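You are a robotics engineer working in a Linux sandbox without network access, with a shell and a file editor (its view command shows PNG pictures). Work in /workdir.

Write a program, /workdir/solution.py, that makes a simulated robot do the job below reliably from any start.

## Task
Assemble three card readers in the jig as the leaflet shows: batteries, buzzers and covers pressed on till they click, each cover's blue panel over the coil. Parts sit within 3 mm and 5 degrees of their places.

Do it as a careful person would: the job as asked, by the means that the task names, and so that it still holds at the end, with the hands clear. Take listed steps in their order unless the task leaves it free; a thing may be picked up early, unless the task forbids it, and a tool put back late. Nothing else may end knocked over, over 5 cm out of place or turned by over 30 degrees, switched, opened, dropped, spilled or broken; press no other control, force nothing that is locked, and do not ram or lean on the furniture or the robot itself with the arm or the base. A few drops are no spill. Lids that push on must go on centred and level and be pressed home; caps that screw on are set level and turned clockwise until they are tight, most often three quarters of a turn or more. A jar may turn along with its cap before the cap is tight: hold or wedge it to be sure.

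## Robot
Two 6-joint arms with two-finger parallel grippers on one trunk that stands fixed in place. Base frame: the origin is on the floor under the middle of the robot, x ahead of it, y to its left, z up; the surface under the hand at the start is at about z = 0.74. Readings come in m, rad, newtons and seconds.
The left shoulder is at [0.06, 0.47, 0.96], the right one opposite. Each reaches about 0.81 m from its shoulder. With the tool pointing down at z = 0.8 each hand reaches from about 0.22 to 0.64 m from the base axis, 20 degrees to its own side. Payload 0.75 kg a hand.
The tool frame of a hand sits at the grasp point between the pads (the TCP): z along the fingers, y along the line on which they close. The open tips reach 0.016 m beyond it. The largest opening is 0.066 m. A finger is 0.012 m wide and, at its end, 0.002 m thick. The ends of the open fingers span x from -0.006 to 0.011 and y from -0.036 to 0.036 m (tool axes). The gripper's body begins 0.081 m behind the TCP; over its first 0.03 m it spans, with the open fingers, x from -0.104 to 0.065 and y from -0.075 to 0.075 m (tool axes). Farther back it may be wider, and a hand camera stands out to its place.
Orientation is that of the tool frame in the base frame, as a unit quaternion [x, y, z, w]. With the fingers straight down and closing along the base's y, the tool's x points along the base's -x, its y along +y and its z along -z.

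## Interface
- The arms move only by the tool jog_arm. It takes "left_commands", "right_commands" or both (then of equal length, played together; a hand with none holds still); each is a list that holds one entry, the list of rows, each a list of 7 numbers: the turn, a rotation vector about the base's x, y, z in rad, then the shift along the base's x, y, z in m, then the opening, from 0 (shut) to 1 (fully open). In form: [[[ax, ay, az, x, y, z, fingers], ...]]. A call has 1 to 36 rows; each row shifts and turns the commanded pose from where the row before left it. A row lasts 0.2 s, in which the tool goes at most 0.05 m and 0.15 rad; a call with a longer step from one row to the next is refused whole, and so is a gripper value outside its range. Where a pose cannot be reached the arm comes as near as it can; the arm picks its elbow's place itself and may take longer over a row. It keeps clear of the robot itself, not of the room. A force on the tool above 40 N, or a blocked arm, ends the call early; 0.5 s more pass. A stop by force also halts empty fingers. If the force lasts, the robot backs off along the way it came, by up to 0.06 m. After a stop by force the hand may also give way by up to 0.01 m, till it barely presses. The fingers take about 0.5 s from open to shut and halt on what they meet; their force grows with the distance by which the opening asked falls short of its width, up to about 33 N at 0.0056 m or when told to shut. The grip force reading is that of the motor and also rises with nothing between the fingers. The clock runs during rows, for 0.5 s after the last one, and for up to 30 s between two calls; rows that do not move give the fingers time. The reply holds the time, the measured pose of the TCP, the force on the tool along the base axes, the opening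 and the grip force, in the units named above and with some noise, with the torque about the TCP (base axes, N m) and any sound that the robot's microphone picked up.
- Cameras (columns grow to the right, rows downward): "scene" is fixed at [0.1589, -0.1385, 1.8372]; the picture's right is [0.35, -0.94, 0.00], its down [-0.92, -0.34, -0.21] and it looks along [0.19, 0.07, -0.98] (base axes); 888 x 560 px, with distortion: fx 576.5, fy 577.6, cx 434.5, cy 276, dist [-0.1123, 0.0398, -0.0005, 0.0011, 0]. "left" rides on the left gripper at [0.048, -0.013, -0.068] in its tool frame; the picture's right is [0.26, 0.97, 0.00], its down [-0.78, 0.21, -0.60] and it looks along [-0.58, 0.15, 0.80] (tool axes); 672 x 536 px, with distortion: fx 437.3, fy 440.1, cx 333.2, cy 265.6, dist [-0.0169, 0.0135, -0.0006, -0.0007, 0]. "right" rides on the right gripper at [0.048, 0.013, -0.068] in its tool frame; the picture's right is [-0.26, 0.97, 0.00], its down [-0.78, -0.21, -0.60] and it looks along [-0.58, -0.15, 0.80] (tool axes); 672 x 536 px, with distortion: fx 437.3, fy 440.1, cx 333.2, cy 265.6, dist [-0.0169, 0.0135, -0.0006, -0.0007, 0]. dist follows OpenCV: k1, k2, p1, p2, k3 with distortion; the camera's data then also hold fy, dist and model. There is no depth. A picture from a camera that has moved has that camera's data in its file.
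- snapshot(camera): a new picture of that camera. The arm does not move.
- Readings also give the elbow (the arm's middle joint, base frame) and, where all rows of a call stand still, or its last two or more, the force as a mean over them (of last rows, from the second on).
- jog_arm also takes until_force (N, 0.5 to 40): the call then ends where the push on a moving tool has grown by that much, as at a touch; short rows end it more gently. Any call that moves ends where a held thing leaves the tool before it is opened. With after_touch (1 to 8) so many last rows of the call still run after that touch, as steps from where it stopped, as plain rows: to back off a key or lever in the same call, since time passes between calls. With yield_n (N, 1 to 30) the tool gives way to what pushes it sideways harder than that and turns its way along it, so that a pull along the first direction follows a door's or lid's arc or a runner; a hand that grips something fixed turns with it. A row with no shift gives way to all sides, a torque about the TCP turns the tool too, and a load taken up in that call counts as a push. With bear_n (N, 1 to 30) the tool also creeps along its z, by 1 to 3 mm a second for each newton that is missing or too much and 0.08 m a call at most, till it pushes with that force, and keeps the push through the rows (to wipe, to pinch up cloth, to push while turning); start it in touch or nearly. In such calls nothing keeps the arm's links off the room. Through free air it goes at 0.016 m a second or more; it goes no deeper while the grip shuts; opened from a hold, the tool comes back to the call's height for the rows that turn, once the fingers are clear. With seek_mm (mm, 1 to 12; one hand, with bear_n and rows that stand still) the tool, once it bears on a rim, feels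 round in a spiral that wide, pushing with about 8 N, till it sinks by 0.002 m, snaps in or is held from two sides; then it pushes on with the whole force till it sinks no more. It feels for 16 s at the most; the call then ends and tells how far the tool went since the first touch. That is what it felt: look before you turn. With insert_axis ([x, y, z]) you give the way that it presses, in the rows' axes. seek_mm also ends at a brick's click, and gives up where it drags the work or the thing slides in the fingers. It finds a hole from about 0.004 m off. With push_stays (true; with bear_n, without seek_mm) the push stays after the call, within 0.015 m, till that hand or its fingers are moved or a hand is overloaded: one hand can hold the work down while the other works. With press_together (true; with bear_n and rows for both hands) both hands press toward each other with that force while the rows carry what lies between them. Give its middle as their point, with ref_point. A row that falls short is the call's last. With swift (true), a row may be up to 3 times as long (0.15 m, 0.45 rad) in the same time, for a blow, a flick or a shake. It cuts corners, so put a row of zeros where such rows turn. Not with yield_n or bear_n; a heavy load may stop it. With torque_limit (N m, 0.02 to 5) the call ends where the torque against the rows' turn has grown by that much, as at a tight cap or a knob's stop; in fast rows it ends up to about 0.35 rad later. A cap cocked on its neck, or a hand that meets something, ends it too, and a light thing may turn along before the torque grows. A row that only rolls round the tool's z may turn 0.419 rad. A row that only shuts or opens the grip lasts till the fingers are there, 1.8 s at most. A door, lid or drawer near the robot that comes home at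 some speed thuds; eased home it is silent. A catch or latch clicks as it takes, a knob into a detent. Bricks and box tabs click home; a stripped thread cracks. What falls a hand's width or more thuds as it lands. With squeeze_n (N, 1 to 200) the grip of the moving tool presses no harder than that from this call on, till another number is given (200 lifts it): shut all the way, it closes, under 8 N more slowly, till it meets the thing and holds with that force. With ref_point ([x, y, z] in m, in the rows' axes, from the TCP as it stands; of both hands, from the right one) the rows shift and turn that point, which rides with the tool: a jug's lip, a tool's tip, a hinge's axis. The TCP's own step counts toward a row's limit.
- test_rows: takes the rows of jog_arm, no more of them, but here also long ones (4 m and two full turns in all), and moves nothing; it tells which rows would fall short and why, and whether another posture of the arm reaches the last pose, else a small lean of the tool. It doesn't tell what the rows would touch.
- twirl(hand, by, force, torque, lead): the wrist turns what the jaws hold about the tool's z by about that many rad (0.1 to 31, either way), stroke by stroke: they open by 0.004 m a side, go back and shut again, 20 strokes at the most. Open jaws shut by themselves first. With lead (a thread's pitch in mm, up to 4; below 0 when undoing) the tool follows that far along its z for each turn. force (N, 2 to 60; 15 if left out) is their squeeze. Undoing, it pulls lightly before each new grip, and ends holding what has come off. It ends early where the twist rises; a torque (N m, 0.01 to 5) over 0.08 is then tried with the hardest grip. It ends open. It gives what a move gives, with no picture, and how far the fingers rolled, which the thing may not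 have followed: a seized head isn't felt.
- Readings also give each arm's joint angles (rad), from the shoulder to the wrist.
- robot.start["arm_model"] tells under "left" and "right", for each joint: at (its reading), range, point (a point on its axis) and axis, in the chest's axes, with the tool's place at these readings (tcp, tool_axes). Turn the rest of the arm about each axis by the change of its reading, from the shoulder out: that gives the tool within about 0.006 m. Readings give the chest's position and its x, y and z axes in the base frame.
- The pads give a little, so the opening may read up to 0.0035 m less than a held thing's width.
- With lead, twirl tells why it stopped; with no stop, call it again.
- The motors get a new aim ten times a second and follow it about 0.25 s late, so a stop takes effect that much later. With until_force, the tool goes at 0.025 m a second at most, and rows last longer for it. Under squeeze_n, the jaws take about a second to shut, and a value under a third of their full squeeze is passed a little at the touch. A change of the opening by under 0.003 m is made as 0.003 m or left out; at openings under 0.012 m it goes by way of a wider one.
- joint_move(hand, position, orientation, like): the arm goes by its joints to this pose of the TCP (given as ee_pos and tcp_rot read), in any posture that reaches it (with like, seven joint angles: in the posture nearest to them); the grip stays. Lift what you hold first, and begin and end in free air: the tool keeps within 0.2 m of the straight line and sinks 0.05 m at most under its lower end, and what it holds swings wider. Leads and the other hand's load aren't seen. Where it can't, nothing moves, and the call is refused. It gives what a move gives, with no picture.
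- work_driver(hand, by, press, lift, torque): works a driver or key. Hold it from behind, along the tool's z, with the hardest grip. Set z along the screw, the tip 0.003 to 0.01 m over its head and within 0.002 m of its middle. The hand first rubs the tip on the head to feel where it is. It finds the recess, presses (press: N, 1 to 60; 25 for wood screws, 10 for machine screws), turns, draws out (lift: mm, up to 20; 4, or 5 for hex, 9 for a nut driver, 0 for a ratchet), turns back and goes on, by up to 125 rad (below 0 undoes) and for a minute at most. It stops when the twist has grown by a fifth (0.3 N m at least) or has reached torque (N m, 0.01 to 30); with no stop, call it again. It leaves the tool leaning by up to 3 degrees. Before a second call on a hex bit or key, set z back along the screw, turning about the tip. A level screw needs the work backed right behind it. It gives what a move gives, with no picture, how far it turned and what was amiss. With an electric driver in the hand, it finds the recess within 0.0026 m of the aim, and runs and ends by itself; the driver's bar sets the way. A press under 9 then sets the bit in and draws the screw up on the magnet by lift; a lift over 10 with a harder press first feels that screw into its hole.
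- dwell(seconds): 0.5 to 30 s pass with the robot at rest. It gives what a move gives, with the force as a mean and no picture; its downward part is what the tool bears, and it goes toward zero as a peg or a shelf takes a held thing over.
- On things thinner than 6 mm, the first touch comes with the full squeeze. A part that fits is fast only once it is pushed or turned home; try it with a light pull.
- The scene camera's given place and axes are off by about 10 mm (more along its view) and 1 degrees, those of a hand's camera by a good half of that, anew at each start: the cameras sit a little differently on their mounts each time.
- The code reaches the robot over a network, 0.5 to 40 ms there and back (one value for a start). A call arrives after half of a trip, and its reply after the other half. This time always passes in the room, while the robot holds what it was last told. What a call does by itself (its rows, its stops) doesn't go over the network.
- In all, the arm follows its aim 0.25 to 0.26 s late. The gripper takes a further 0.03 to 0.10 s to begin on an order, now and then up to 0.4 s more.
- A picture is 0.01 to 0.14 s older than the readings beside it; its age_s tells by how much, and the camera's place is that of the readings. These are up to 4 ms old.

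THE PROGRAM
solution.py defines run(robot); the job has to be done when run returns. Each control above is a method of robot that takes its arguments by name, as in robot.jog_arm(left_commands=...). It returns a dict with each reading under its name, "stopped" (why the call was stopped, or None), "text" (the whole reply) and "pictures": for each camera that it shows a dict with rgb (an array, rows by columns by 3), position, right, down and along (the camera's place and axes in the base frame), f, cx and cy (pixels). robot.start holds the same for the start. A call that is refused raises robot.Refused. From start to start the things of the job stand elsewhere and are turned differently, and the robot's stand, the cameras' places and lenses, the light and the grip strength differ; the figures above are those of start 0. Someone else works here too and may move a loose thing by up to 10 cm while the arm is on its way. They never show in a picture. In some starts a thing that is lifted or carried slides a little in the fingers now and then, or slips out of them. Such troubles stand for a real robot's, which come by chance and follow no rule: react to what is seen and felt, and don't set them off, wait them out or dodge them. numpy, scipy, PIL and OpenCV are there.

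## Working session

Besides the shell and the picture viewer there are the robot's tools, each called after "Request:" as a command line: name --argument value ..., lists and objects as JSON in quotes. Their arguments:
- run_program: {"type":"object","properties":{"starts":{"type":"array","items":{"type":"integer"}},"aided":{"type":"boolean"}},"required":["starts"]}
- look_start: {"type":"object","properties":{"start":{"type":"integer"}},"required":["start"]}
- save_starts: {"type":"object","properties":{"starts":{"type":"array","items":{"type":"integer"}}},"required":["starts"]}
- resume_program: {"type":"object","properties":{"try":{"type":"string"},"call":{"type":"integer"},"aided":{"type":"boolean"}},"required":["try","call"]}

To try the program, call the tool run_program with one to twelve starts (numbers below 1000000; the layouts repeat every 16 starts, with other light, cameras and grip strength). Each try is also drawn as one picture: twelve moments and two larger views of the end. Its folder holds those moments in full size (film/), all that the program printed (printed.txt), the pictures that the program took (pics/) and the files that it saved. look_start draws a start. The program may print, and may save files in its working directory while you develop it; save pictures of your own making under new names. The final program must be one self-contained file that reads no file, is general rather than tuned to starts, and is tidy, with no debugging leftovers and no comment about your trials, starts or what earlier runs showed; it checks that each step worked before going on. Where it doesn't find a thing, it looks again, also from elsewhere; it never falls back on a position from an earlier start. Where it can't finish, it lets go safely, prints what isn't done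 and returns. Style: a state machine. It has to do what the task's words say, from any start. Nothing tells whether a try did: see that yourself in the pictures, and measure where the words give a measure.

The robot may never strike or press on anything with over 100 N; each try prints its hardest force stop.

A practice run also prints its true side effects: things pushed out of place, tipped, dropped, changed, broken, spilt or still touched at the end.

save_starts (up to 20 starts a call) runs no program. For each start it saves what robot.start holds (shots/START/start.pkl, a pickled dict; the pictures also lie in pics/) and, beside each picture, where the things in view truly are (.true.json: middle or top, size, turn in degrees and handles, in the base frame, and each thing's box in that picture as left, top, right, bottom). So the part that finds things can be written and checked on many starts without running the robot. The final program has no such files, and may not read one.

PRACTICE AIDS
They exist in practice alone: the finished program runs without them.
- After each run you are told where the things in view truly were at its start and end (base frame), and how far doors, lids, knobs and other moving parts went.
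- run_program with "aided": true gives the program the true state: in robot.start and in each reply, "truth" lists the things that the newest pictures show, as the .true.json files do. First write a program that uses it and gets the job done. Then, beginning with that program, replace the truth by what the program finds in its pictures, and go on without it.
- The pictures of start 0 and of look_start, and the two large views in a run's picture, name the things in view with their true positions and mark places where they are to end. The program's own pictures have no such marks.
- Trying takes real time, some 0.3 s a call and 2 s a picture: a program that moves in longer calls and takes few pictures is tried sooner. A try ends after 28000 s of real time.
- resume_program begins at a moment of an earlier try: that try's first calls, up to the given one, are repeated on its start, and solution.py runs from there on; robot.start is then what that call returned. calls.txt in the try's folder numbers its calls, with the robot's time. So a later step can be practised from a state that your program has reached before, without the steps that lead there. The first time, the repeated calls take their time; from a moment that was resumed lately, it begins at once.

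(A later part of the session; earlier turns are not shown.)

```bash
cd /workdir && cat src/j_plan.py
```

```text
# ---------------------------------------------------------------- planning

HOVER = 35 * MM
STAGING_COST = 6.0

# Where a part is gripped, in mm: (yaw of the hand, width) pairs, places along it, lowest tip, rolls in degrees.
GRIPS = {
    'chassis': (((90, 54), (270, 54)), (0, -20, 20), 2.0, (0, -5, 5)),
    'board': (((90, 42), (270, 42)), (-3, -7, 2), 0.3, (0,)),
    'battery': (((90, 18), (0, 32)), (0,), 7.0, (0, -10, 10)),
    'buzzer': (((0, 16),), (0,), 7.0, (0,)),
    'cover': (((90, 54), (270, 54)), (0, -20, 20), 6.0, (0, -6, 6, -12, 12)),
}
PRESS_POINTS = {'chassis': (0, 10, 11.9), 'board': (0, -4, 4.4), 'battery': (0, 0, 14), 'buzzer': (0, 0, 14),
                'cover': (0, 0, 21)}


def rim_points(outline, z, spacing):
    """Points round a polygon at a height, all in mm, as metres."""
    runs = [np.linspace(a, b, int(norm(b - a) / spacing) + 2)[:-1] for a, b in zip(outline, np.roll(outline, -1, 0))]
    points = np.vstack(runs)
    return np.c_[points, np.full(len(points), z)] * MM


def finger_points(opening):
    half = np.vstack([rim_points(finger_section(opening / MM, back), 16 - back, 3 + back / 4)
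                      for back in (0, 2, 4, 7, 10, 14, 19, 25, 32, 40, 50, 62)])
    return np.vstack([half, half * [1, -1, 1]])


BODY_POINTS = np.vstack([rim_points(rect(-30, 65, -75, 75), -81, 10), rim_points(rect(-102, -30, -25, 25), -95, 10),
                         rim_points(rect(-111, 65, -25, 25), -117, 12), rim_points(rect(-45, 65, -75, 75), -125, 15),
                         rim_points(circle(0, 0, 55, 12), -200, 40)])


def hull_points(shape):
    outline = rect(shape.low[0], shape.high[0], shape.low[1], shape.high[1]) / MM
    return np.vstack([rim_points(outline, z / MM, 8) for z in (shape.low[2], shape.high[2])])


def view_cost(tools):
    """Leaning hands and grazing views are both worse."""
    lean = np.arccos(np.clip(-tools[..., 2, 2], -1, 1))
    slant = np.arccos(np.clip(0.47 * tools[..., 2, 0] - 0.88 * tools[..., 2, 2], -1, 1))
    return (lean / (35 * DEG)) ** 2 + (np.maximum(slant - 45 * DEG, 0) / (18 * DEG)) ** 2


class Grasp:
    """The tool's pose in a part's frame as the fingers close, and once the part has settled between them."""

    def __init__(self, yaw, pitch, roll, width, along, lowest):
        def placed(rotation):
            pose = frame(rotation=rotation)
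            tips = carry(pose, finger_points(width))[:, 2].min()
            return frame(np.r_[[0, along] - carry(pose, TIP - 2 * MM * UP)[:2], lowest - tips], rotation)

        self.pose, self.held, self.width = placed(hand_down(yaw, pitch, roll)), placed(hand_down(yaw, pitch)), width
        self.cost = view_cost(self.held) + (roll / (5 * DEG)) ** 2 + (along / 0.016) ** 2 + 0.3 * (width < 0.02)


def grasps_of(kind):
    sides, places, lowest, rolls = GRIPS[kind]
    return [Grasp(yaw * DEG, pitch * DEG, roll * DEG, width * MM, along * MM, lowest * MM)
            for yaw, width in sides for pitch in range(-40, 51, 5) for roll in rolls for along in places]


def lookouts_of(arm):
    """Poses high over the near half of the bench."""
    poses = [frame([x, y * arm.side, z], hand_down(yaw * DEG, pitch * DEG))
             for x in (0.22, 0.29, 0.36, 0.43) for y in np.arange(0.06, 0.6, 0.1)
             for z, pitch in ((1.0, -24), (0.95, -12), (0.95, 0), (0.95, 12)) for yaw in (-60, 0, 60)]
    return [pose for pose in poses if arm.reaches(pose, -0.1) and carry(pose, BODY_POINTS)[:, 0].max() < 0.55]


class Move:
    """One pick and place: to a seat or, with none, to a spot on the bench."""

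    def __init__(self, cost, arm, part, grasp, turn, seat=None, spot=None):
        self.cost, self.arm, self.part, self.grasp, self.turn = cost, arm, part, grasp, turn
        self.seat, self.spot = seat, spot

    @property
    def tool(self):
        return self.part.pose @ self.turn @ self.grasp.pose


class Planner:
    def __init__(self, world):
        self.world = world
        self.grasps = {kind: grasps_of(kind) for kind in GRIPS}
        self.turns = {kind: np.array([frame(rotation=rot_z(2 * np.pi * k / count)) for k in range(count)])
                      for kind, count in SYMMETRY.items()}
        self.fingers = {}
        self.lookouts = [(arm, pose) for arm in world.arms for pose in lookouts_of(arm)]

    def gap(self, points, skip=()):
        """The least distance of some points from the known things, up to 2 cm."""
        gap, low, high = 0.02, points.min(0), points.max(0)
        for thing in self.world.things:
            if thing not in skip and not isinstance(thing.parent, Arm):
                pose = thing.pose
                middle = carry(pose, thing.shape.middle)
                margin = 0.006 + min(thing.doubt, 0.03) if thing.kind == 'leaflet' else 0
                if norm(middle - np.clip(middle, low, high)) < thing.shape.radius + 0.02 + margin:
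                    gap = min(gap, thing.shape.distance(carry(inv(pose), points), 0.02 + margin) - margin)
        return gap

    def finger_gap(self, tool, opening, skip=()):
        key = round(opening / MM)
        if key not in self.fingers:
            self.fingers[key] = finger_points(key * MM)
        return self.gap(carry(tool, self.fingers[key]), skip)

    def body_gap(self, tool, skip=()):
        points = carry(tool, BODY_POINTS)
        return min(self.gap(points, skip), points[:, 2].min() - TABLE_Z)

    def opening(self, tool, width, skip):
        """The widest useful opening at which the hand fits round a part on the bench, or None."""
        if self.body_gap(tool, skip) > 6 * MM:
            for spare in (12, 8, 5):
                opening = min(width + spare * MM, WIDEST)
                if self.finger_gap(tool, opening, skip) > 1.5 * MM:
                    return opening
        return None

    def fits_seat(self, tool, width, skip, margin=0.4 * MM):
        return self.body_gap(tool, skip) > 3.6 * MM + margin and all(
            self.finger_gap(tool, width + spare, skip) > margin for spare in (0, 4 * MM))

    def release_opening(self, arm, width):
        """How far the fingers can open from the part that they hold."""
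        openings = [min(width + spare * MM, WIDEST) for spare in (12, 8, 6)]
        return next((opening for opening in openings if self.finger_gap(arm.pose, opening) > MM), width + 4 * MM)

    @staticmethod
    def strain(arm, tools):
        """How near the arm is to its limits at these poses; infinite where it cannot work."""
        joints, above = arm.solve(tools), tools.copy()
        above[..., 2, 3] += HOVER
        excess = [0.9 - joints[..., 2], np.abs(joints[..., 5]) - 2.6, 0.6 - joints[..., 4], joints[..., 4] - 1.9]
        return np.where(arm.reaches(tools) & arm.reaches(above), ((np.maximum(excess, 0) / 0.25) ** 2).sum(0), np.inf)

    def options(self, arm, kind, pose, held, fits):
        """For each grasp the cost and the best of the part's like turns, with the part at this pose."""
        grasps, turns = self.grasps[kind], self.turns[kind]
        tools = pose @ turns[:, None] @ np.array([grasp.held if held else grasp.pose for grasp in grasps])
        strains = self.strain(arm, tools)
        costs, best = np.full(len(grasps), np.inf), np.zeros(len(grasps), int)
        for g in np.flatnonzero(np.isfinite(strains).any(0)):
            for t in np.argsort(strains[:, g]):
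                if np.isfinite(strains[t, g]) and fits(tools[t, g], grasps[g].width):
                    costs[g], best[g] = strains[t, g], t
                    break
        return costs, best

    def spots(self, part):
        """Poses for a part on the bench as [place, yaw], how cramped each is, and where each small part is in the way."""
        world = self.world
        free = world.bare.astype(np.uint8)
        movable = [thing for thing in world.things if thing.loose and thing.kind in ('battery', 'buzzer')] + [part]
        for thing in sorted(world.things, key=lambda thing: thing not in movable):
            covered = fill_shape(np.zeros_like(free), thing.shape, thing.pose,
                                 lambda points: (points[:, :2] - AREA_LOW) / MAP_CELL)
            if thing not in movable:
                free[covered > 0] = 0
            elif thing.pose[2, 3] < TABLE_Z + 2 * MM:
                free[cv2.dilate(covered, np.ones((5, 5), np.uint8)) > 0] = 1
        room = cv2.distanceTransform(np.pad(free, 1), cv2.DIST_L2, 5)[1:-1, 1:-1] * MAP_CELL
        half = part.shape.high[:2]
        places = world.cells[::2, ::2][room[::2, ::2] > half[0] + 0.01]
        poses = np.array([frame([0, 0, TABLE_Z], rot_z(yaw)) for yaw in np.arange(24) * 15 * DEG])
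        poses = np.repeat(poses[None], len(places), 0)
        poses[..., :2, 3] = places[:, None]
        outline = rim_points(rect(*np.outer(half / MM, [-1, 1]).ravel()), 0, 12)
        points = poses[..., None, :2, 3] + outline[:, :2] @ poses[..., :2, :2].swapaxes(-1, -2)
        cells = np.clip(np.round((points - AREA_LOW) / MAP_CELL).astype(int), 0, np.array(room.shape[::-1]) - 1)
        room, blocked = room[cells[..., 1], cells[..., 0]].min(-1), {}
        for thing in movable:
            if thing is not part:
                local = ((thing.middle[:2] - poses[..., :2, 3])[..., None, :] @ poses[..., :2, :2])[..., 0, :]
                gap = norm(np.maximum(np.abs(local) - half, 0)) - norm(thing.shape.high[:2])
                blocked[thing] = gap < 0.008
                room = np.where(blocked[thing], room, np.minimum(room, gap + 0.006))
        return poses, np.where(room > 0.011, (np.maximum(0.028 - room, 0) / 0.012) ** 2, np.inf), blocked

    def via_spots(self, kind, poses, usable, ends):
        """The cheapest grasp between each spot and one end of a journey: its cost, arm and number."""
        grasps, count = self.grasps[kind], SYMMETRY[kind]
        best = np.full(usable.shape + (3,), np.inf)
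        for a, (arm, costs) in enumerate(zip(self.world.arms, ends)):
            near = usable & (norm(poses[..., :3, 3] - arm.kinematics.shoulder) < 0.8)
            leans = {}
            for g in np.argsort(costs)[:np.isfinite(costs).sum()]:
                leans.setdefault(tuple(np.round(grasps[g].held[:3, :3].ravel(), 3)), g)
            for g in leans.values():
                cost = np.full(usable.shape, np.inf)
                cost[near] = costs[g] + self.strain(arm, poses[near] @ grasps[g].held)
                cost = np.tile(cost.reshape(len(cost), count, -1).min(1), count)
                better = cost < best[..., 0]
                best[better] = np.c_[cost[better], np.tile([a, g], (better.sum(), 1))]
        return best

    def picks(self, part):
        return [self.options(arm, part.kind, part.pose, False, lambda tool, width: self.opening(tool, width, [part]))
                for arm in self.world.arms]

    def next_move(self, parts, seats):
        """The cheapest way to bring one of these parts to one of these seats, or nearer to it."""
        kind, arms = parts[0].kind, self.world.arms
        grasps, turns = self.grasps[kind], self.turns[kind]
        own = np.array([grasp.cost for grasp in grasps])
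        picks = {part: self.picks(part) for part in parts}
        drops = {seat: [self.options(arm, kind, seat.pose, True, lambda *hand: self.fits_seat(*hand, parts))[0] + own
                        for arm in arms] for seat in seats}
        moves = []
        for part in parts:
            for seat in seats:
                for arm, (costs, best), drop in zip(arms, picks[part], drops[seat]):
                    g = np.argmin(costs + drop)
                    moves.append(Move(costs[g] + drop[g] + 2 * part.failures, arm, part, grasps[g], turns[best[g]], seat))
        if min(move.cost for move in moves) > STAGING_COST:
            for part in parts:
                moves += self.to_bench(part, picks[part], np.min(list(drops.values()), 0))
        if min(move.cost for move in moves) == np.inf:
            for part in parts:
                moves += self.to_bench(part, picks[part], liking=self.liking_for_the_middle)
        move = min(moves, key=lambda move: move.cost)
        return move if np.isfinite(move.cost) else None

    def liking_for_the_middle(self, part, places):
        distances = norm(places - [0.33, 0])
        return np.where(distances < norm(part.middle[:2] - [0.33, 0]) - 0.05, 10 * distances, np.inf)

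    def to_bench(self, part, picks, drops=None, liking=None):
        """A move to a spot from which one of `drops` follows, or to one that is liked; a list of one move or none.

        If a small part lies on the best spot, the move is the one that puts that part aside."""
        kind, arms, grasps = part.kind, self.world.arms, self.grasps[part.kind]
        poses, total, blocked = self.spots(part)
        total += sum(blocked.values()) * (1e3 if liking else STAGING_COST) + STAGING_COST + 2 * part.failures
        if liking:
            total += liking(part, poses[..., :2, 3])
        if not (total < 1e3).any():
            return []
        own = np.array([grasp.cost for grasp in grasps])
        legs = [self.via_spots(kind, poses, total < 1e3, [costs + 0.6 * own for costs, _ in picks])]
        if drops is not None:
            legs.append(self.via_spots(kind, poses, np.isfinite(legs[0][..., 0]), drops))
        total += sum(leg[..., 0] for leg in legs)
        for index in zip(*np.unravel_index(np.argsort(total, axis=None)[:600], total.shape)):
            if total[index] > 1e3:
                break
            spot, blockers = poses[index], [thing for thing, mask in blocked.items() if mask[index]]
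            hands = [leg[index][1:].astype(int) for leg in legs]
            if any(self.best_tool(arms[a], kind, spot, grasps[g].held,
                                  lambda tool: self.opening(tool, grasps[g].width, [part] + blockers)) is None
                   for a, g in hands):
                continue
            if not blockers:
                a, g = hands[0]
                return [Move(total[index], arms[a], part, grasps[g], self.turns[kind][picks[a][1][g]], spot=spot)]
            moves = self.to_bench(blockers[0], self.picks(blockers[0]), liking=lambda thing, places: np.where(
                norm(places - spot[:2, 3]) > 0.13, 8 * norm(places - thing.middle[:2]), np.inf))
            for move in moves:
                move.cost = total[index]
            return moves
        return []

    def best_tool(self, arm, kind, pose, hold, fits):
        """The tool's best pose, among a part's like turns, for the part at a pose with the tool at `hold` in it."""
        tools = pose @ self.turns[kind] @ hold
        strains = self.strain(arm, tools) + 0.02 * norm(arm.solve(tools) - arm.joints)
        return next((tools[k] for k in np.argsort(strains) if np.isfinite(strains[k]) and fits(tools[k])), None)

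    def seat_tool(self, arm, seat, hold, width, skip=()):
        """The tool's pose that brings a part to its seat, a little tilted if need be."""
        for tilt in (0, 2, -2, 4, -4):
            tilted = hold @ frame(TIP) @ frame(rotation=rot_y(tilt * DEG)) @ frame(-TIP)
            tool = self.best_tool(arm, seat.kind, seat.pose, tilted,
                                  lambda tool: self.fits_seat(tool, width, skip, -0.5 * MM))
            if tool is not None:
                return tool
        return None

    def spot_for(self, arm, width):
        """A spot on the bench where an arm can put down what it holds."""
        part = arm.held
        poses, costs, blocked = self.spots(part)
        tools = poses @ inv(part.value)
        costs += self.strain(arm, tools) + 5 * norm(poses[..., :2, 3] - part.middle[:2]) + 1e3 * sum(blocked.values())
        for index in zip(*np.unravel_index(np.argsort(costs, axis=None)[:600], costs.shape)):
            if costs[index] < 1e3 and self.opening(tools[index], width, [part]):
                return poses[index]
        return None

    def press_tool(self, arm, part):
        """The tool's pose with the shut fingertips on a part, leaning along the arm, and the point that touches."""
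        top = carry(part.pose, np.array(PRESS_POINTS[part.kind]) * MM)
        way, tips = top - arm.kinematics.shoulder, rim_points(rect(-1.5, 8.5, -1.6, 1.6), 16, 1)
        options = []
        for pitch in np.arange(0, 61, 5) * DEG:
            for twist in np.arange(-150, 151, 30) * DEG:
                rotation = hand_down(np.arctan2(way[1], way[0]), pitch) @ rot_z(twist)
                heights = tips @ rotation[2]
                point = tips[heights < heights.min() + 0.3 * MM].mean(0)
                tool = frame(top - rotation @ point, rotation)
                cost = self.strain(arm, tool) + (pitch / (25 * DEG)) ** 2 + 0.3 * abs(twist - arm.joints[5])
                options.append((cost, tool, point))
        for cost, tool, point in sorted(options, key=lambda option: option[0]):
            if np.isfinite(cost) and self.body_gap(tool) > 8 * MM and self.finger_gap(tool, 0, [part]) > 2 * MM:
                return tool, point
        return None, None

    def lookout(self):
        """An arm and a pose, not used before, from which much shows of what is least known of the bench."""
        world, windows = self.world, {}
        rays = np.dstack([*np.meshgrid(np.arange(-20, 21) / 25, np.arange(-16, 17) / 25), np.ones((33, 41))])
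        for arm in world.arms:
            owners = first_hits([(fingers_shape(WIDEST), inv(arm.camera.value))], rays.reshape(-1, 3))[3]
            window = (owners.reshape(33, 41) < 0) & (np.abs(rays) < [0.75, 0.59, 2]).all(-1)
            windows[arm] = cv2.erode(window.astype(np.uint8), np.ones((3, 3), np.uint8))
        weights = (world.unseen * world.within(*world.bench()))[::4, ::4]
        points = np.dstack([world.cells[::4, ::4], np.full(weights.shape, TABLE_Z)])

        def gain(arm, pose):
            camera = pose @ arm.camera.value
            seen = carry(inv(camera), points)
            cells = np.clip(np.round(25 * seen[..., :2] / np.maximum(seen[..., 2:], 0.01)) + [20, 16], 0, [40, 32])
            shown = windows[arm][cells[..., 1].astype(int), cells[..., 0].astype(int)]
            return (weights * shown * world.clarity(camera[:3, 3], 4)).sum() * (0.6 if arm.parked else 1)

        return self.lookouts.pop(int(np.argmax([gain(*lookout) for lookout in self.lookouts])))

    def route(self, arm, goal):
        """Joint angles through which an arm reaches a pose, well clear of everything."""
        load = carry(arm.held.value, hull_points(arm.held.shape)) if arm.held else np.zeros((0, 3))
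        hand = np.vstack([BODY_POINTS, finger_points(max(arm.width, arm.grip * WIDEST))[::3], load])

        def clearance(joints):
            points = carry(arm.tool(joints), hand)
            return min(self.gap(points), points[:, 2].min() - TABLE_Z - 0.02)

        def drawn_in(pose, height, back):
            inward = unit(np.r_[arm.kinematics.shoulder[:2] - pose[:2, 3], 0])
            return shifted(pose, back * inward + max(height - pose[2, 3], 0) * UP)

        start, end = arm.pose, arm.solve(goal)
        needed, routes = min(0.016, clearance(arm.joints), clearance(end)) - 0.002, []
        for rise, back in ((None, 0), (0, 0), (0.025, 0), (0.05, 0.02), (0.07, 0.08), (0.1, 0.16)):
            height = min(max(start[2, 3], goal[2, 3]), 0.85) + (rise or 0)
            vias = [] if rise is None else [drawn_in(pose, height, back) for pose in (start, goal)]
            knots = [arm.joints] + [np.clip(arm.solve(via), JOINT_LOW, JOINT_HIGH) for via in vias] + [end]
            path = np.vstack([np.linspace(a, b, int(np.abs(b - a).max() / 0.06) + 3) for a, b in zip(knots, knots[1:])])
            routes.append((min(map(clearance, path)), knots[1:]))
            if routes[-1][0] >= needed:
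                break
        return max(routes, key=lambda route: route[0])[1]
```

```bash
cd /workdir && cat src/k_job.py
```

```text
# ----------------------------------------------------------------- the job

ORDER = ('chassis', 'board', 'battery', 'buzzer', 'cover')
CLICKING = ('battery', 'buzzer', 'cover')
SEAT_PLACES = {'board': (0, 22, 12.2), 'battery': (-12.5, -30.1, 8.9), 'buzzer': (12.5, -32.05, 8.9),
               'cover': (0, 0, 8.9)}
RIMS = {'chassis': 6 * MM, 'board': 5.8 * MM, 'battery': 5 * MM, 'buzzer': 5.2 * MM, 'cover': 9.1 * MM}
MOST_TROUBLES = 25


class Seat:
    """The place of one part: a nest of the jig, or a place in that nest's chassis."""

    def __init__(self, world, kind, nest, chassis=None):
        self.world, self.kind, self.nest, self.chassis = world, kind, nest, chassis
        place = SEAT_PLACES[kind] if chassis else ((nest - 1) * NEST_PITCH, 0, PAD_TOP)
        self.place, self.part, self.done = frame(np.array(place) * MM), None, False
        self.presses, self.misses = 0, 0

    def __str__(self):
        return f'the {self.kind} of reader {self.nest + 1}'

    @property
    def base(self):
        return self.chassis.part if self.chassis else self.world.jig

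    @property
    def pose(self):
        return self.base.pose @ self.place

    def like(self, pose):
        """Of the poses at which a part sits here, the one nearest to this pose."""
        yaw = yaw_of(inv(self.pose) @ pose)
        return self.pose @ frame(rotation=rot_z(yaw - wrap(yaw, 2 * np.pi / SYMMETRY[self.kind])))

    def offset(self, pose):
        """How far a part at this pose is from its place: sideways, in height, in tilt and in turn."""
        six = six_of(inv(self.like(pose)) @ pose)
        return norm(six[:2]), six[2], norm(six[3:5]), abs(six[5]) * (self.kind != 'buzzer')


class Job:
    """The state machine. Each state is a method that returns the next one."""

    def __init__(self, robot):
        self.robot, self.world = robot, World(robot)
        self.planner = Planner(self.world)
        nests = [Seat(self.world, 'chassis', nest) for nest in range(3)]
        self.seats = nests + [Seat(self.world, kind, nest.nest, nest) for kind in ORDER[1:] for nest in nests]
        self.move, self.troubles = None, 0

    def run(self):
        state = self.survey
        while state:
            try:
                state = state()
            except Trouble as trouble:
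                print(f'{state.__name__}: {trouble}')
                self.troubles += 1
                state = self.recover if self.troubles < MOST_TROUBLES + 3 else self.report

    # Getting about

    def go(self, arm, goal):
        if not arm.in_step:
            arm.sync()
        arm.parked = False
        arm.follow(self.planner.route(arm, goal), rest=2)

    def park(self, arm):
        if not arm.parked:
            self.go(arm, frame([0.28, 0.47 * arm.side, 0.97], hand_down()))
            arm.parked = True

    def travel(self, arm, goal):
        for other in self.world.arms:
            if other is not arm:
                self.park(other)
        self.go(arm, goal)

    def rise(self, arm, height=HOVER):
        arm.line(shifted(arm.pose, height * UP), rest=2)

    def look_round(self):
        arm, pose = self.planner.lookout()
        arm.grip = 1.0
        self.travel(arm, pose)
        self.world.look(arm).review().discover()

    def look_holding(self, place):
        """Checks the held part and the things round a place."""
        arm = self.move.arm
        if arm.width < self.move.grasp.width - 6 * MM:
            raise Trouble(f'the {arm.held.kind} left the fingers')
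        sight = self.world.look(arm)
        if not sight.check_hold():
            raise Trouble(f'the {arm.held.kind} has turned in the fingers')
        return sight.review(place[:3, 3], 0.08)

    def let_go(self, pose, spread, parent=None):
        arm = self.move.arm
        arm.open(self.planner.release_opening(arm, self.move.grasp.width))
        arm.held.put(pose, spread, parent)
        arm.held = None
        self.rise(arm)

    # States

    def survey(self):
        world = self.world
        for arm in world.arms:
            Sight(world, arm, self.robot.start['pictures'][arm.name]).review().discover()
        for number in range(12):
            if number < 4 or not world.jig or any(world.count(kind) < 3 for kind in ORDER):
                self.look_round()
        return self.choose

    def choose(self):
        waiting = [seat for seat in self.seats if not seat.done]
        if not waiting or self.troubles >= MOST_TROUBLES:
            return self.finish
        kind = waiting[0].kind
        parts = self.world.loose(kind)
        if not parts or not self.world.jig:
            return self.search
        astray = [part for part in parts if part.pose[2, 3] > TABLE_Z + FOAM_HEIGHT + 4 * MM]
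        self.move = self.planner.next_move(astray or parts, [seat for seat in waiting if seat.kind == kind])
        if self.move is None:
            self.look_round()
            raise Trouble(f'no way to bring a {kind} to its place')
        return self.preview if self.move.seat and kind in ('chassis', 'cover') else self.approach

    def search(self):
        kind = next(seat.kind for seat in self.seats if not seat.done)
        for _ in range(6):
            self.look_round()
            if self.world.jig and self.world.loose(kind):
                return self.choose
        self.troubles += 3
        raise Trouble(f'no {kind if self.world.jig else "jig"} in sight')

    def preview(self):
        """A large part in the hand hides its seat, so the empty hand looks there first."""
        arm, part, grasp, seat = self.move.arm, self.move.part, self.move.grasp, self.move.seat
        tool = self.planner.seat_tool(arm, seat, grasp.held, grasp.width, [part])
        arm.grip = 1.0
        self.travel(arm, shifted(tool, HOVER * UP))
        self.world.look(arm).review(seat.pose[:3, 3], 0.08)
        return self.approach if part in self.world.things else self.choose

    def approach(self):
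        arm, part, grasp = self.move.arm, self.move.part, self.move.grasp
        arm.grip = min(1.0, (grasp.width + 12 * MM) / WIDEST)
        self.travel(arm, shifted(self.move.tool, HOVER * UP))
        expected = part.middle
        sight = self.world.look(arm).review(expected, 0.1)
        if part not in sight.seen and part in self.world.things:
            self.world.forget(part)
        sight.discover(expected, 0.13)
        if part not in sight.seen:
            self.troubles += 0.5
            return self.choose
        opening = self.planner.opening(self.move.tool, grasp.width, [part])
        if opening is None or not arm.reaches(self.move.tool, 0.05):
            self.troubles += 0.25
            return self.choose
        arm.open(opening)
        return self.grip

    def grip(self):
        arm, part, grasp = self.move.arm, self.move.part, self.move.grasp
        clear = (part.shape.high[2] - carry(grasp.pose, finger_points(grasp.width))[:, 2].min() + 4 * MM) * UP
        part.failures += 1
        arm.line_up(shifted(self.move.tool, clear), TIP, 1.5 * MM)
        if not self.world.look(arm).measure(part, NUDGED):
            raise Trouble(f'the {part.kind} is not under the hand')
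        arm.line_up(shifted(self.move.tool, clear), TIP, 1.2 * MM)
        if arm.lower(self.move.tool, TIP, 6 * MM) > 2.5 * MM:
            raise Trouble(f'the fingers do not get down beside the {part.kind}')
        arm.open(0)
        if not -4.5 * MM < arm.width - grasp.width < 2 * MM:
            raise Trouble(f'the fingers did not close on the {part.kind}')
        hold = frame((inv(arm.pose) @ part.pose)[:3, 3] * [1, 0, 1], inv(self.move.turn @ grasp.held)[:3, :3])
        part.put(arm.pose @ hold, between_fingers(hold, GRIPPED), arm)
        part.failures -= 1
        arm.held, arm.hold_picture = part, None
        self.rise(arm)
        self.look_holding(part.pose)
        return self.bring

    def bring(self):
        move = self.move
        arm, hold, width = move.arm, inv(move.part.value), move.grasp.width
        if move.seat:
            tool = self.planner.seat_tool(arm, move.seat, hold, width)
        else:
            tool = self.planner.best_tool(arm, move.part.kind, move.spot, hold,
                                          lambda tool: self.planner.opening(tool, width, [move.part]))
        if tool is None:
            return self.put_aside
        self.travel(arm, shifted(tool, HOVER * UP))
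        return self.insert if move.seat else self.set_down

    def put_aside(self):
        move = self.move
        move.part.failures += 1
        self.troubles += 0.5
        move.seat, move.spot = None, self.planner.spot_for(move.arm, move.grasp.width)
        if move.spot is None:
            raise Trouble(f'no room for the {move.part.kind} on the bench')
        self.travel(move.arm, shifted(move.spot @ inv(move.part.value), HOVER * UP))
        return self.set_down

    def set_down(self):
        arm, part, spot = self.move.arm, self.move.part, self.move.spot
        self.look_holding(spot).discover(spot[:3, 3], 0.13)
        tool = self.planner.best_tool(arm, part.kind, spot, inv(part.value),
                                      lambda tool: self.planner.opening(tool, self.move.grasp.width, [part]))
        if tool is None or self.planner.gap(carry(spot, hull_points(part.shape))) < 2 * MM:
            return self.put_aside
        point = part.value[:3, 3]
        arm.line_up(shifted(tool, 5 * MM * UP), point, 2 * MM)
        if arm.lower(shifted(tool, -2 * MM * UP), point, 2 * MM) > 9 * MM:
            self.world.bare[norm(self.world.cells - spot[:2, 3]) < part.shape.radius] = False
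            self.rise(arm)
            return self.put_aside
        lying = frame([*part.pose[:2, 3], TABLE_Z], rot_z(yaw_of(part.pose)))
        self.let_go(lying, spread_of((3, 3, 0.3), (0.2, 0.2, 4)))
        self.world.look(arm).review(lying[:3, 3], 0.1)
        return self.choose

    def insert(self):
        arm, part, seat = self.move.arm, self.move.part, self.move.seat
        rim = RIMS[part.kind]

        def goal(height):
            tool = self.planner.seat_tool(arm, seat, inv(part.value), self.move.grasp.width)
            return None if tool is None else shifted(tool, height * UP)

        for _ in range(2):
            for height, tolerance in ((rim + 5 * MM, MM), (rim + 2 * MM, 0.5 * MM)):
                self.look_holding(seat.pose)
                if goal(height) is None:
                    self.rise(arm)
                    return self.put_aside
                arm.line_up(goal(height), part.value[:3, 3], tolerance)
            if arm.lower(goal(-1.5 * MM), part.value[:3, 3], 2 * MM, steer_to=rim) < rim - 0.5 * MM:
                break
            self.look_holding(seat.pose)
            if seat.offset(part.pose)[1] < rim - 2 * MM:
                break
            seat.misses += 1
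            if seat.misses % 2:
                self.rise(arm, 12 * MM)
        seat.part, seat.presses = part, 0
        self.let_go(seat.like(part.pose), spread_of(1.5, 2.5), seat.base)
        self.world.belief.loosen(seat.base, spread_of((0.3, 0.3, 0.1), (0.1, 0.1, 0.3)) * (seat.chassis is not None))
        return self.inspect

    def inspect(self):
        arm, seat = self.move.arm, self.move.seat
        part = seat.part
        for attempt in range(3):
            sight = self.world.look(arm)
            sight.measure(seat.base)
            if sight.measure(part, spread_of(5, 10)):
                break
            self.go(arm, shifted(arm.pose @ frame([-0.015, 0.02 * (-1) ** attempt, 0]), 0.02 * UP))
        else:
            seat.part = None
            self.world.forget(part)
            raise Trouble(f'{seat} does not show in its place')
        sight.review(seat.pose[:3, 3], 0.08)
        side, height, tilt, turn = seat.offset(part.pose)
        near = side < 2.5 * MM and turn < 4.5 * DEG
        down = near and height < 1.8 * MM and tilt < 4 * DEG
        if down and (part.kind not in CLICKING or seat.presses >= 2):
            seat.done = True
            return self.choose
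        if near and seat.presses < 2:
            return self.press
        seat.part = None
        part.put(part.pose, spread_of(1, 2))
        raise Trouble(f'{seat} does not sit in its place')

    def press(self):
        arm, seat = self.move.arm, self.move.seat
        part, clicks = seat.part, arm.clicks
        seat.presses += 1
        tool, point = self.planner.press_tool(arm, part)
        if tool is None:
            raise Trouble(f'no room to press {seat}')
        arm.grip = 0.0
        self.go(arm, shifted(tool, 20 * MM * UP))
        arm.open(0)
        arm.line_up(shifted(tool, 4 * MM * UP), point, MM)
        arm.lower(shifted(tool, -5 * MM * UP), point, 2 * MM, steer_to=6 * MM)
        joints = arm.joints
        home = (seat.pose @ frame(np.array(PRESS_POINTS[part.kind]) * MM))[2, 3]
        for force in (7, 12, 16, 20, 24, 28) if part.kind in CLICKING else (6,):
            arm.lean(joints, point, force)
            if arm.clicks > clicks or carry(arm.pose, point)[2] > home + 3.5 * MM:
                break
        self.rise(arm)
        if arm.clicks > clicks:
            part.put(seat.like(part.pose), spread_of(0.5, 0.5), seat.base)
            seat.done = True
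            return self.choose
        self.world.belief.loosen(part, spread_of(1.5, 2.5))
        arm.open(WIDEST)
        return self.inspect

    def recover(self):
        """Gets the hand into free air, finds out what it holds and takes up the work from there."""
        for arm in self.world.arms:
            if not arm.parked and arm.pose[2, 3] < TABLE_Z + 0.09:
                if not arm.held:
                    arm.open(max(arm.width + 4 * MM, arm.grip * WIDEST))
                arm.in_step = False
                arm.jog([np.r_[0, 0, 0, 0.012 * UP]] * 4)
            if not arm.in_step:
                arm.sync()
        if self.move is None:
            return self.choose
        arm, seat = self.move.arm, self.move.seat
        if arm.held and arm.width > self.move.grasp.width - 6 * MM:
            return self.put_aside
        if arm.held:
            self.world.forget(arm.held)
            arm.held = None
        arm.open(WIDEST)
        if seat and seat.part and not seat.done:
            return self.inspect
        self.world.look(arm).review().discover()
        return self.choose

    def finish(self):
        for arm in self.world.arms:
            self.park(arm)
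        return self.report

    def report(self):
        missing = [str(seat) for seat in self.seats if not seat.done]
        print('Not done: ' + ', '.join(missing) if missing else 'All three card readers are assembled.')


def run(robot):
    Job(robot).run()
```

```bash
cd /workdir && cat src/i_world.py src/c_parts.py
```

```text
# ------------------------------------------------------------------- world

AREA_LOW, AREA_HIGH = np.array([0.17, -0.76]), np.array([0.78, 0.76])
MAP_CELL = 5 * MM
FOAM_HEIGHT = 11 * MM
SYMMETRY = {'jig': 1, 'chassis': 1, 'board': 1, 'battery': 2, 'buzzer': 24, 'cover': 1}
SEARCH_YAWS = {'jig': np.arange(-110, -69, 4) * DEG, 'battery': np.arange(0, 180, 12) * DEG, 'buzzer': [0.0]}
LYING = spread_of((40, 40, 0.3), (0.2, 0.2, 30))
NUDGED = spread_of((5, 5, 0.1), (0.1, 0.1, 6))
STEADY = spread_of(0.5, 0.5)
GRIPPED = spread_of((1, 0.4, 1), (1, 2, 1))
SLIPPED = spread_of((3, 0.4, 3), (1, 5, 1))


def between_fingers(hold, spread):
    """The covariance, in a held part's own frame, of a spread given at the fingertips in the tool's axes."""
    rates = adjoint(inv(hold) @ frame(TIP))
    return rates @ variance(spread) @ rates.T


class World:
    """What the robot knows: its arms, the things that it has seen, and where the bench is bare."""

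    def __init__(self, robot):
        self.robot, self.belief = robot, Belief()
        self.arms = [Arm(robot, name, self.belief) for name in ('left', 'right')]
        self.things, self.jig, self.leaflet = [], None, None
        self.cells = np.dstack(np.meshgrid(*(np.arange(a, b, MAP_CELL) for a, b in zip(AREA_LOW, AREA_HIGH))))
        self.bare = np.zeros(self.cells.shape[:2], bool)
        self.unseen = np.ones(self.cells.shape[:2]) * (np.abs(self.cells[..., 0] - 0.47) < 0.27)

    def bench(self):
        """The corners of the area in which the parts lie."""
        middle = self.jig.pose[1, 3] if self.jig else 0
        return np.maximum(AREA_LOW, [0, middle - 0.57]), np.minimum(AREA_HIGH, [1, middle + 0.57])

    def within(self, low, high):
        return ((self.cells > low) & (self.cells < high)).all(-1)

    def clarity(self, eye, stride=1):
        """How likely a part on each cell of the map is to be found from here."""
        distances = np.hypot(norm(self.cells[::stride, ::stride] - eye[:2]), eye[2] - TABLE_Z)
        return np.clip((0.56 - distances) / 0.2, 0, 0.9)

    def loose(self, kind):
        return [thing for thing in self.things if thing.kind == kind and thing.loose]

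    def count(self, kind):
        return sum(thing.kind == kind for thing in self.things)

    def add_jig(self, jig):
        """The leaflet stands somewhere behind the jig."""
        behind = levelled(jig.pose) @ frame([0, 0.165, TABLE_Z - jig.pose[2, 3]])
        self.jig, self.leaflet = jig, Thing(self.belief, 'leaflet', behind, spread_of((35, 14, 0.5), (0.7, 0.2, 3)))
        self.things.append(self.leaflet)

    def forget(self, thing):
        """Drops a thing that is not where it was; the bench round that place is then worth a look."""
        self.unseen[norm(self.cells - thing.middle[:2]) < 0.12] = 4
        self.things.remove(thing)
        self.belief.forget(thing)

    def overlaps(self, kind, pose):
        """Whether a part at this pose would take up much of the room of a thing that is known."""
        shape = SHAPES[kind]
        for thing in self.things:
            if isinstance(thing.parent, Arm) or thing is self.leaflet:
                continue
            between = inv(thing.pose) @ pose
            for a, b, way in ((shape, thing.shape, between), (thing.shape, shape, inv(between))):
                points = carry(way, a.middle + (a.high - a.low) * np.c_[rect(-0.3, 0.3, -0.3, 0.3), np.zeros(4)])
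                inside = (points > b.low - [0, 0, 0.02]) & (points < b.high + [0, 0, 0.005])
                if inside.all(1).any():
                    return True
        return False

    def look(self, arm):
        if arm.still < 2:
            arm.jog([], rest=2 - arm.still)
        return Sight(self, arm, self.robot.snapshot(camera=arm.name)['pictures'][arm.name])


class Sight:
    """One picture of a hand's camera, and what it adds to the belief."""

    def __init__(self, world, arm, picture):
        self.world, self.belief, self.arm, self.view = world, world.belief, arm, View(picture)
        features = colour_features(self.view.rgb)
        arm.bench_colour = bench_colour(features, arm.bench_colour)
        self.view.chances = colour_chances(features, arm.bench_colour)
        self.fingers = fingers_shape(arm.width + (1.5 * MM if arm.held else 0))
        if not arm.calibrated and arm.width > 0.06:
            fit = fit_fingers(self.view, self.fingers, inv(arm.camera.value))
            if fit.quality > 0.6:
                self.belief.fuse([(arm.camera, -adjoint(arm.camera.value))], fit.information, fit.pull,
                                 spread_of(0.25, 0.25))
                arm.calibrated = True
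        self.view.pose = arm.camera.pose
        self.seen = set()

    def in_camera(self, pose):
        return inv(self.arm.camera.pose) @ pose

    def shows(self, thing):
        x, y, z = carry(inv(self.arm.camera.pose), thing.middle)
        reach = 1.3 * thing.shape.radius
        return z + reach > 0.02 and abs(x) < 0.8 * z + reach and abs(y) < 0.63 * z + reach

    def scene(self, thing):
        """The fingers and the things that may hide this one or lie behind it."""
        eye = self.arm.camera.pose[:3, 3]

        def cone(other):
            distance = norm(other.middle - eye)
            return (other.middle - eye) / distance, np.arcsin(min(other.shape.radius / distance, 1))

        way, angle = cone(thing)
        scene = [(self.fingers, inv(self.arm.camera.value))]
        for other in self.world.things:
            other_way, other_angle = cone(other)
            if other is not thing and np.arccos(min(way @ other_way, 1)) < angle + other_angle:
                scene.append((other.shape, self.in_camera(other.pose)))
        return scene

    def rates(self, thing):
        pose = thing.pose
        return thing.links(pose) + [(member, -block) for member, block in self.arm.camera.links(pose)]

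    def fit(self, thing, spread=STEADY):
        """Fits a thing's shape where it is believed to be, allowing for this much more than the belief's doubt."""
        prior = self.belief.doubt(self.rates(thing)) + variance(spread) + variance(STEADY)
        return fit_shape(self.view, thing.shape, self.scene(thing), self.in_camera(thing.pose), prior)

    def accept(self, thing, fit):
        floor = SHAPE_ERROR * (15 if thing.kind == 'leaflet' else 1)
        self.belief.fuse(self.rates(thing), fit.information, fit.pull, floor)
        self.view.pose = self.arm.camera.pose
        self.seen.add(thing)

    def colours(self, thing, pose=None):
        return colour_check(self.view, thing.shape, self.scene(thing),
                            self.in_camera(thing.pose) if pose is None else pose)

    def measure(self, thing, spread=None, margin=0.03):
        """Sharpens the belief with a thing that shows where it should or, within `spread`, where it has got to."""
        fit = self.fit(thing)
        if spread is not None and fit and (fit.quality < 0.72 or fit.surprise > 9):
            wider = self.fit(thing, spread)
            if wider.merit > max(fit.merit + margin, 0.55):
                self.belief.loosen(thing, spread)
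                fit = wider
        if fit is None or fit.merit < 0.5 or self.colours(thing, fit.pose)[1] < 0.3:
            return False
        self.accept(thing, fit)
        return True

    def check_hold(self):
        """Measures the held part anew, unless it looks as it did when it was last measured. False if that fails."""
        arm, part = self.arm, self.arm.held
        light = np.log(cv2.GaussianBlur(self.view.rgb.sum(2, dtype=np.float32), (0, 0), 1.5) + 20)
        slopes, slipped = np.dstack(np.gradient(light)), between_fingers(part.value, SLIPPED)
        if arm.hold_picture:
            mask, before = arm.hold_picture
            if unit(before.ravel()) @ unit(slopes[mask].ravel()) > 0.6:
                return True
            self.belief.loosen(part, slipped)
        if not self.measure(part, slipped * (6 if arm.hold_picture else 1), margin=0.1):
            return not arm.hold_picture and self.colours(part)[1] > 0.5
        mask = fill_shape(np.zeros(light.shape, np.uint8), part.shape, self.in_camera(part.pose), self.view.pixels)
        mask = cv2.erode(mask, np.ones((9, 9), np.uint8)) * self.unhidden([]) > 0
        arm.hold_picture = mask, slopes[mask]
        return True

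    def review(self, centre=None, radius=1.0):
        """Measures the things around a place, and forgets the loose ones that are plainly not there."""
        eye = self.arm.camera.pose[:3, 3]
        for thing in sorted(self.world.things, key=lambda t: (t.loose, -t.shape.radius / norm(t.middle - eye))):
            far = centre is not None and norm((thing.middle - centre)[:2]) > radius + min(thing.shape.radius, 0.06)
            if far or thing in self.seen or isinstance(thing.parent, Arm) or not self.shows(thing):
                continue
            if thing.loose:
                self.belief.loosen(thing, 0.04 * NUDGED)
            if self.colours(thing)[0] > (0.03 if thing.kind == 'jig' else 0.2) and not self.measure(thing, NUDGED if thing.loose else None):
                share, agreement = self.colours(thing)
                if thing.loose and share > 0.6 and (agreement < 0.3 or norm(thing.middle - eye) < 0.2):
                    self.world.forget(thing)
        return self

    def unhidden(self, things):
        """A mask of the picture without the fingers and these things."""
        mask = fill_shape(np.zeros(self.view.rgb.shape[:2], np.uint8), self.fingers, inv(self.arm.camera.value),
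                          self.view.pixels)
        for thing in things:
            if self.shows(thing):
                fill_shape(mask, thing.shape, self.in_camera(thing.pose), self.view.pixels)
        return 1 - cv2.dilate(mask, np.ones((7, 7), np.uint8)).astype(np.float32)

    def discover(self, centre=None, radius=0.42):
        """Finds things that are not known yet around a place, and notes where the bench is bare."""
        world = self.world
        centre = self.view.pose[:3, 3] if centre is None else centre
        self.view.clear = self.unhidden([self.arm.held] if self.arm.held else [])
        for kind in ('jig', 'cover', 'chassis', 'board', 'battery', 'buzzer'):
            if kind == 'jig' and world.jig:
                continue
            low, high = np.clip([centre[:2] - radius, centre[:2] + radius], *world.bench())
            rest = frame([0, 0, TABLE_Z + FOAM_HEIGHT * (kind == 'board')])
            yaws = SEARCH_YAWS.get(kind, np.arange(0, 360, 10) * DEG)
            grounds = ('black', 'table') if kind == 'board' else ('table',)
            for _, pose in candidates(self.view, kind, low, high, rest, yaws, grounds, 0.15 if kind == 'jig' else 0.22):
                if not world.overlaps(kind, pose) and not (kind == 'jig' and world.jig):
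                    self.examine(kind, pose)
        plan = Plan(self.view, AREA_LOW, AREA_HIGH, TABLE_Z, MAP_CELL)
        clear = world.clarity(self.view.pose[:3, 3]) * world.within(*world.bench())
        world.bare |= (plan.chance(['table']) > 0) & (clear > 0.3)
        shown = cv2.erode(plan.shown.astype(np.uint8), np.ones((7, 7), np.uint8))
        world.unseen *= 1 - clear * shown * world.within(low, high)
        return self

    def examine(self, kind, pose):
        """Keeps a guess at a thing if the picture's edges bear it out."""
        distance = norm(pose[:3, 3] - self.view.pose[:3, 3])
        lying = LYING + spread_of((0, 0, {'board': 7, 'jig': 1.5}.get(kind, 0)), 0)
        near = np.minimum(lying, spread_of((2 + 10 * distance,) * 2 + (7,), 6) * (1 + (kind == 'jig')))
        trials = []
        for turn in (0, np.pi) if kind in ('chassis', 'board') else (0,):
            thing = Thing(self.belief, kind, pose @ frame(rotation=rot_z(turn)), lying)
            own = np.diag(near ** 2) + self.belief.doubt(self.rates(thing)[1:]) * np.outer(*[[0, 0, 1, 1, 1, 0]] * 2)
            fit = fit_shape(self.view, thing.shape, self.scene(thing), self.in_camera(thing.pose), own + np.diag(STEADY ** 2))
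            if fit and fit.merit > 0.6:
                share, agreement = self.colours(thing, fit.pose)
                if share > 0.4 and agreement > 0.45:
                    trials.append((fit.merit, thing.value, fit))
            self.belief.forget(thing)
        if trials:
            _, pose, fit = max(trials, key=lambda trial: trial[0])
            thing = Thing(self.belief, kind, pose, lying)
            self.accept(thing, fit)
            self.world.things.append(thing)
            if kind == 'jig':
                self.world.add_jig(thing)
                self.measure(self.world.leaflet)

# Part frames: x to the right, y toward the coil end, z up from the underside; mm.

NEST_PITCH = 90
PAD_TOP = 17


def jig_shape():
    shape = Shape().wall('blue', -135, 135, -75, 75, 0, 12, 1, (1, 1, 1, 1))
    for x in (-NEST_PITCH, 0, NEST_PITCH):
        shape.box('white', x - 20, x + 20, -46, 46, 12, PAD_TOP)
        shape.wall('yellow', x - 5, x + 5, -61.9, -49.9, 12, 23, 2.5, (1.5,) * 4)
        for a in (-1, 1):
            for b in (-1, 1):
                shape.wall('white', x + a * 27.6, x + a * 32.6, b * 40, b * 61.6, 12, 23, 2.8, (1.7,) * 4)
                shape.wall('white', x + a * 14, x + a * 32.6, b * 56.6, b * 61.6, 12, 23, 2.8, (1.7,) * 4)
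    return shape.done()


def chassis_shape():
    shape, rim = Shape(), rounded(-27, 27, -56, 56, 4)
    shape.prism('grey', np.vstack([[[-27, -49], [27, -49]], rim[10:]]), 0.3, 8.9)
    shape.prism('grey', np.vstack([rim[:5], [[-6.1, -56], [-6.1, -49], [-27, -49]]]), 0.3, 8.9)
    shape.prism('grey', np.vstack([rim[5:10], [[27, -49], [6.1, -49], [6.1, -56]]]), 0.3, 8.9)
    shape.box('grey', -15.85, 15.85, -1.85, 45.9, 8.9, 11.9)
    tall, low = (8.9, 18, 1.7, (0.95,) * 4), (8.9, 13.9, 1.5, (0.72,) * 4)
    shape.wall('grey', -24.4, 24.4, 50.65, 53.4, *tall).wall('grey', -24.4, -21.65, 38, 53.4, *tall)
    shape.wall('grey', 11.65, 24.4, 34.65, 53.4, *tall)
    for k in (-1, 1):
        shape.wall('grey', k * 21.65, k * 24.4, -9.4, 2.85, *tall).wall('grey', k * 10.1, k * 24.4, -9.4, -6.65, *tall)
        shape.wall('grey', -12.5 + k * 9.6, -12.5 + k * 11.7, -48.8, -11.4, *low)
        shape.wall('grey', -24.2, -0.8, -30.1 + k * 16.6, -30.1 + k * 18.7, *low)
        shape.wall('grey', k * 12.15, k * 24.4, -53.4, -50.4, 8.9, 14.4, 1.5, (0.9,) * 4)
        shape.mark('gold', rect(-15.5, -9.5, -32.1 + k * 11, -28.1 + k * 11), 8.9)
    shape.prism('grey', circle(12.5, -32.05, 10.85), 8.9, 14.1).mark('shade', circle(12.5, -32.05, 8.4), 14.1)
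    return shape.done()


def board_shape():
    def oval(a, b):
        ring = circle(0, 0, 1)
        return np.sign(ring) * np.abs(ring) ** 0.78 * [a, b] + [-4.75, 14.35]

    shape = Shape()
    for paint, z0, z1 in (('black', 0, 2.6), ('green', 2.6, 4.4)):
        shape.box(paint, -21, 21, -28, 12, z0, z1).box(paint, -21, 11.05, 12, 28, z0, z1)
    shape.prism('black', oval(13.35, 10.25), 4.4, 10.3).mark('pale', oval(10.15, 7.1), 10.3)
    shape.box('black', -12.2, -3.45, -18.4, -9.5, 4.4, 6.2).box('black', 9.5, 16.45, -0.5, 4.5, 4.4, 5.7)
    return shape.box('black', 7.2, 12.9, -20.9, -16.9, 4.4, 5.8).done()


def battery_shape():
    body = rect(-9, 9, -16, 16)
    return Shape().prism('sky', rect(-7.8, 7.8, -14.8, 14.8), 0, 1.45, body).prism('sky', body, 1.45, 14).done()


def buzzer_shape():
    shape = Shape().prism('black', circle(0, 0, 7, 32), 0, 1.5, circle(0, 0, 8, 32))
    return shape.prism('black', circle(0, 0, 8, 32), 1.5, 14).mark('gold', circle(0, 0, 1.7, 12), 14).done()


def cover_shape():
    shape = Shape().prism('white', rounded(-27, 27, -56, 56, 4), 0.2, 21)
    shape.mark('navy', rounded(-21.9, 21.9, 11.35, 51.2, 3.9), 21)
    for y in (-26, -30, -34, -38):
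        shape.mark('black', rect(6.05, 19.05, y - 0.6, y + 0.6), 21)
    return shape.done()


def leaflet_shape():
    return Shape().prism('white', rect(-210, 210, -60, -55), 0.5, 295, rect(-210, 210, 19, 24)).done()


def finger_section(opening, back):
    """The outline of one finger, `back` mm behind its tip, in the tool's frame."""
    return rect(-1.53 - 0.36 * back, 8.5 + 0.2 * back, opening / 2 + 0.1 * back, opening / 2 + 1.67 + 0.43 * back)


def fingers_shape(opening):
    shape = Shape()
    for side in (1, -1):
        tip, middle, root = ((finger_section(opening / MM, back) * [1, side])[::side] for back in (0, 46, 66))
        shape.prism('finger', middle, -30, 16, tip).prism('finger', root, -50, -30, middle, edges=False)
    return shape.done()


SHAPES = {'jig': jig_shape(), 'leaflet': leaflet_shape(), 'chassis': chassis_shape(), 'board': board_shape(),
          'battery': battery_shape(), 'buzzer': buzzer_shape(), 'cover': cover_shape()}
```

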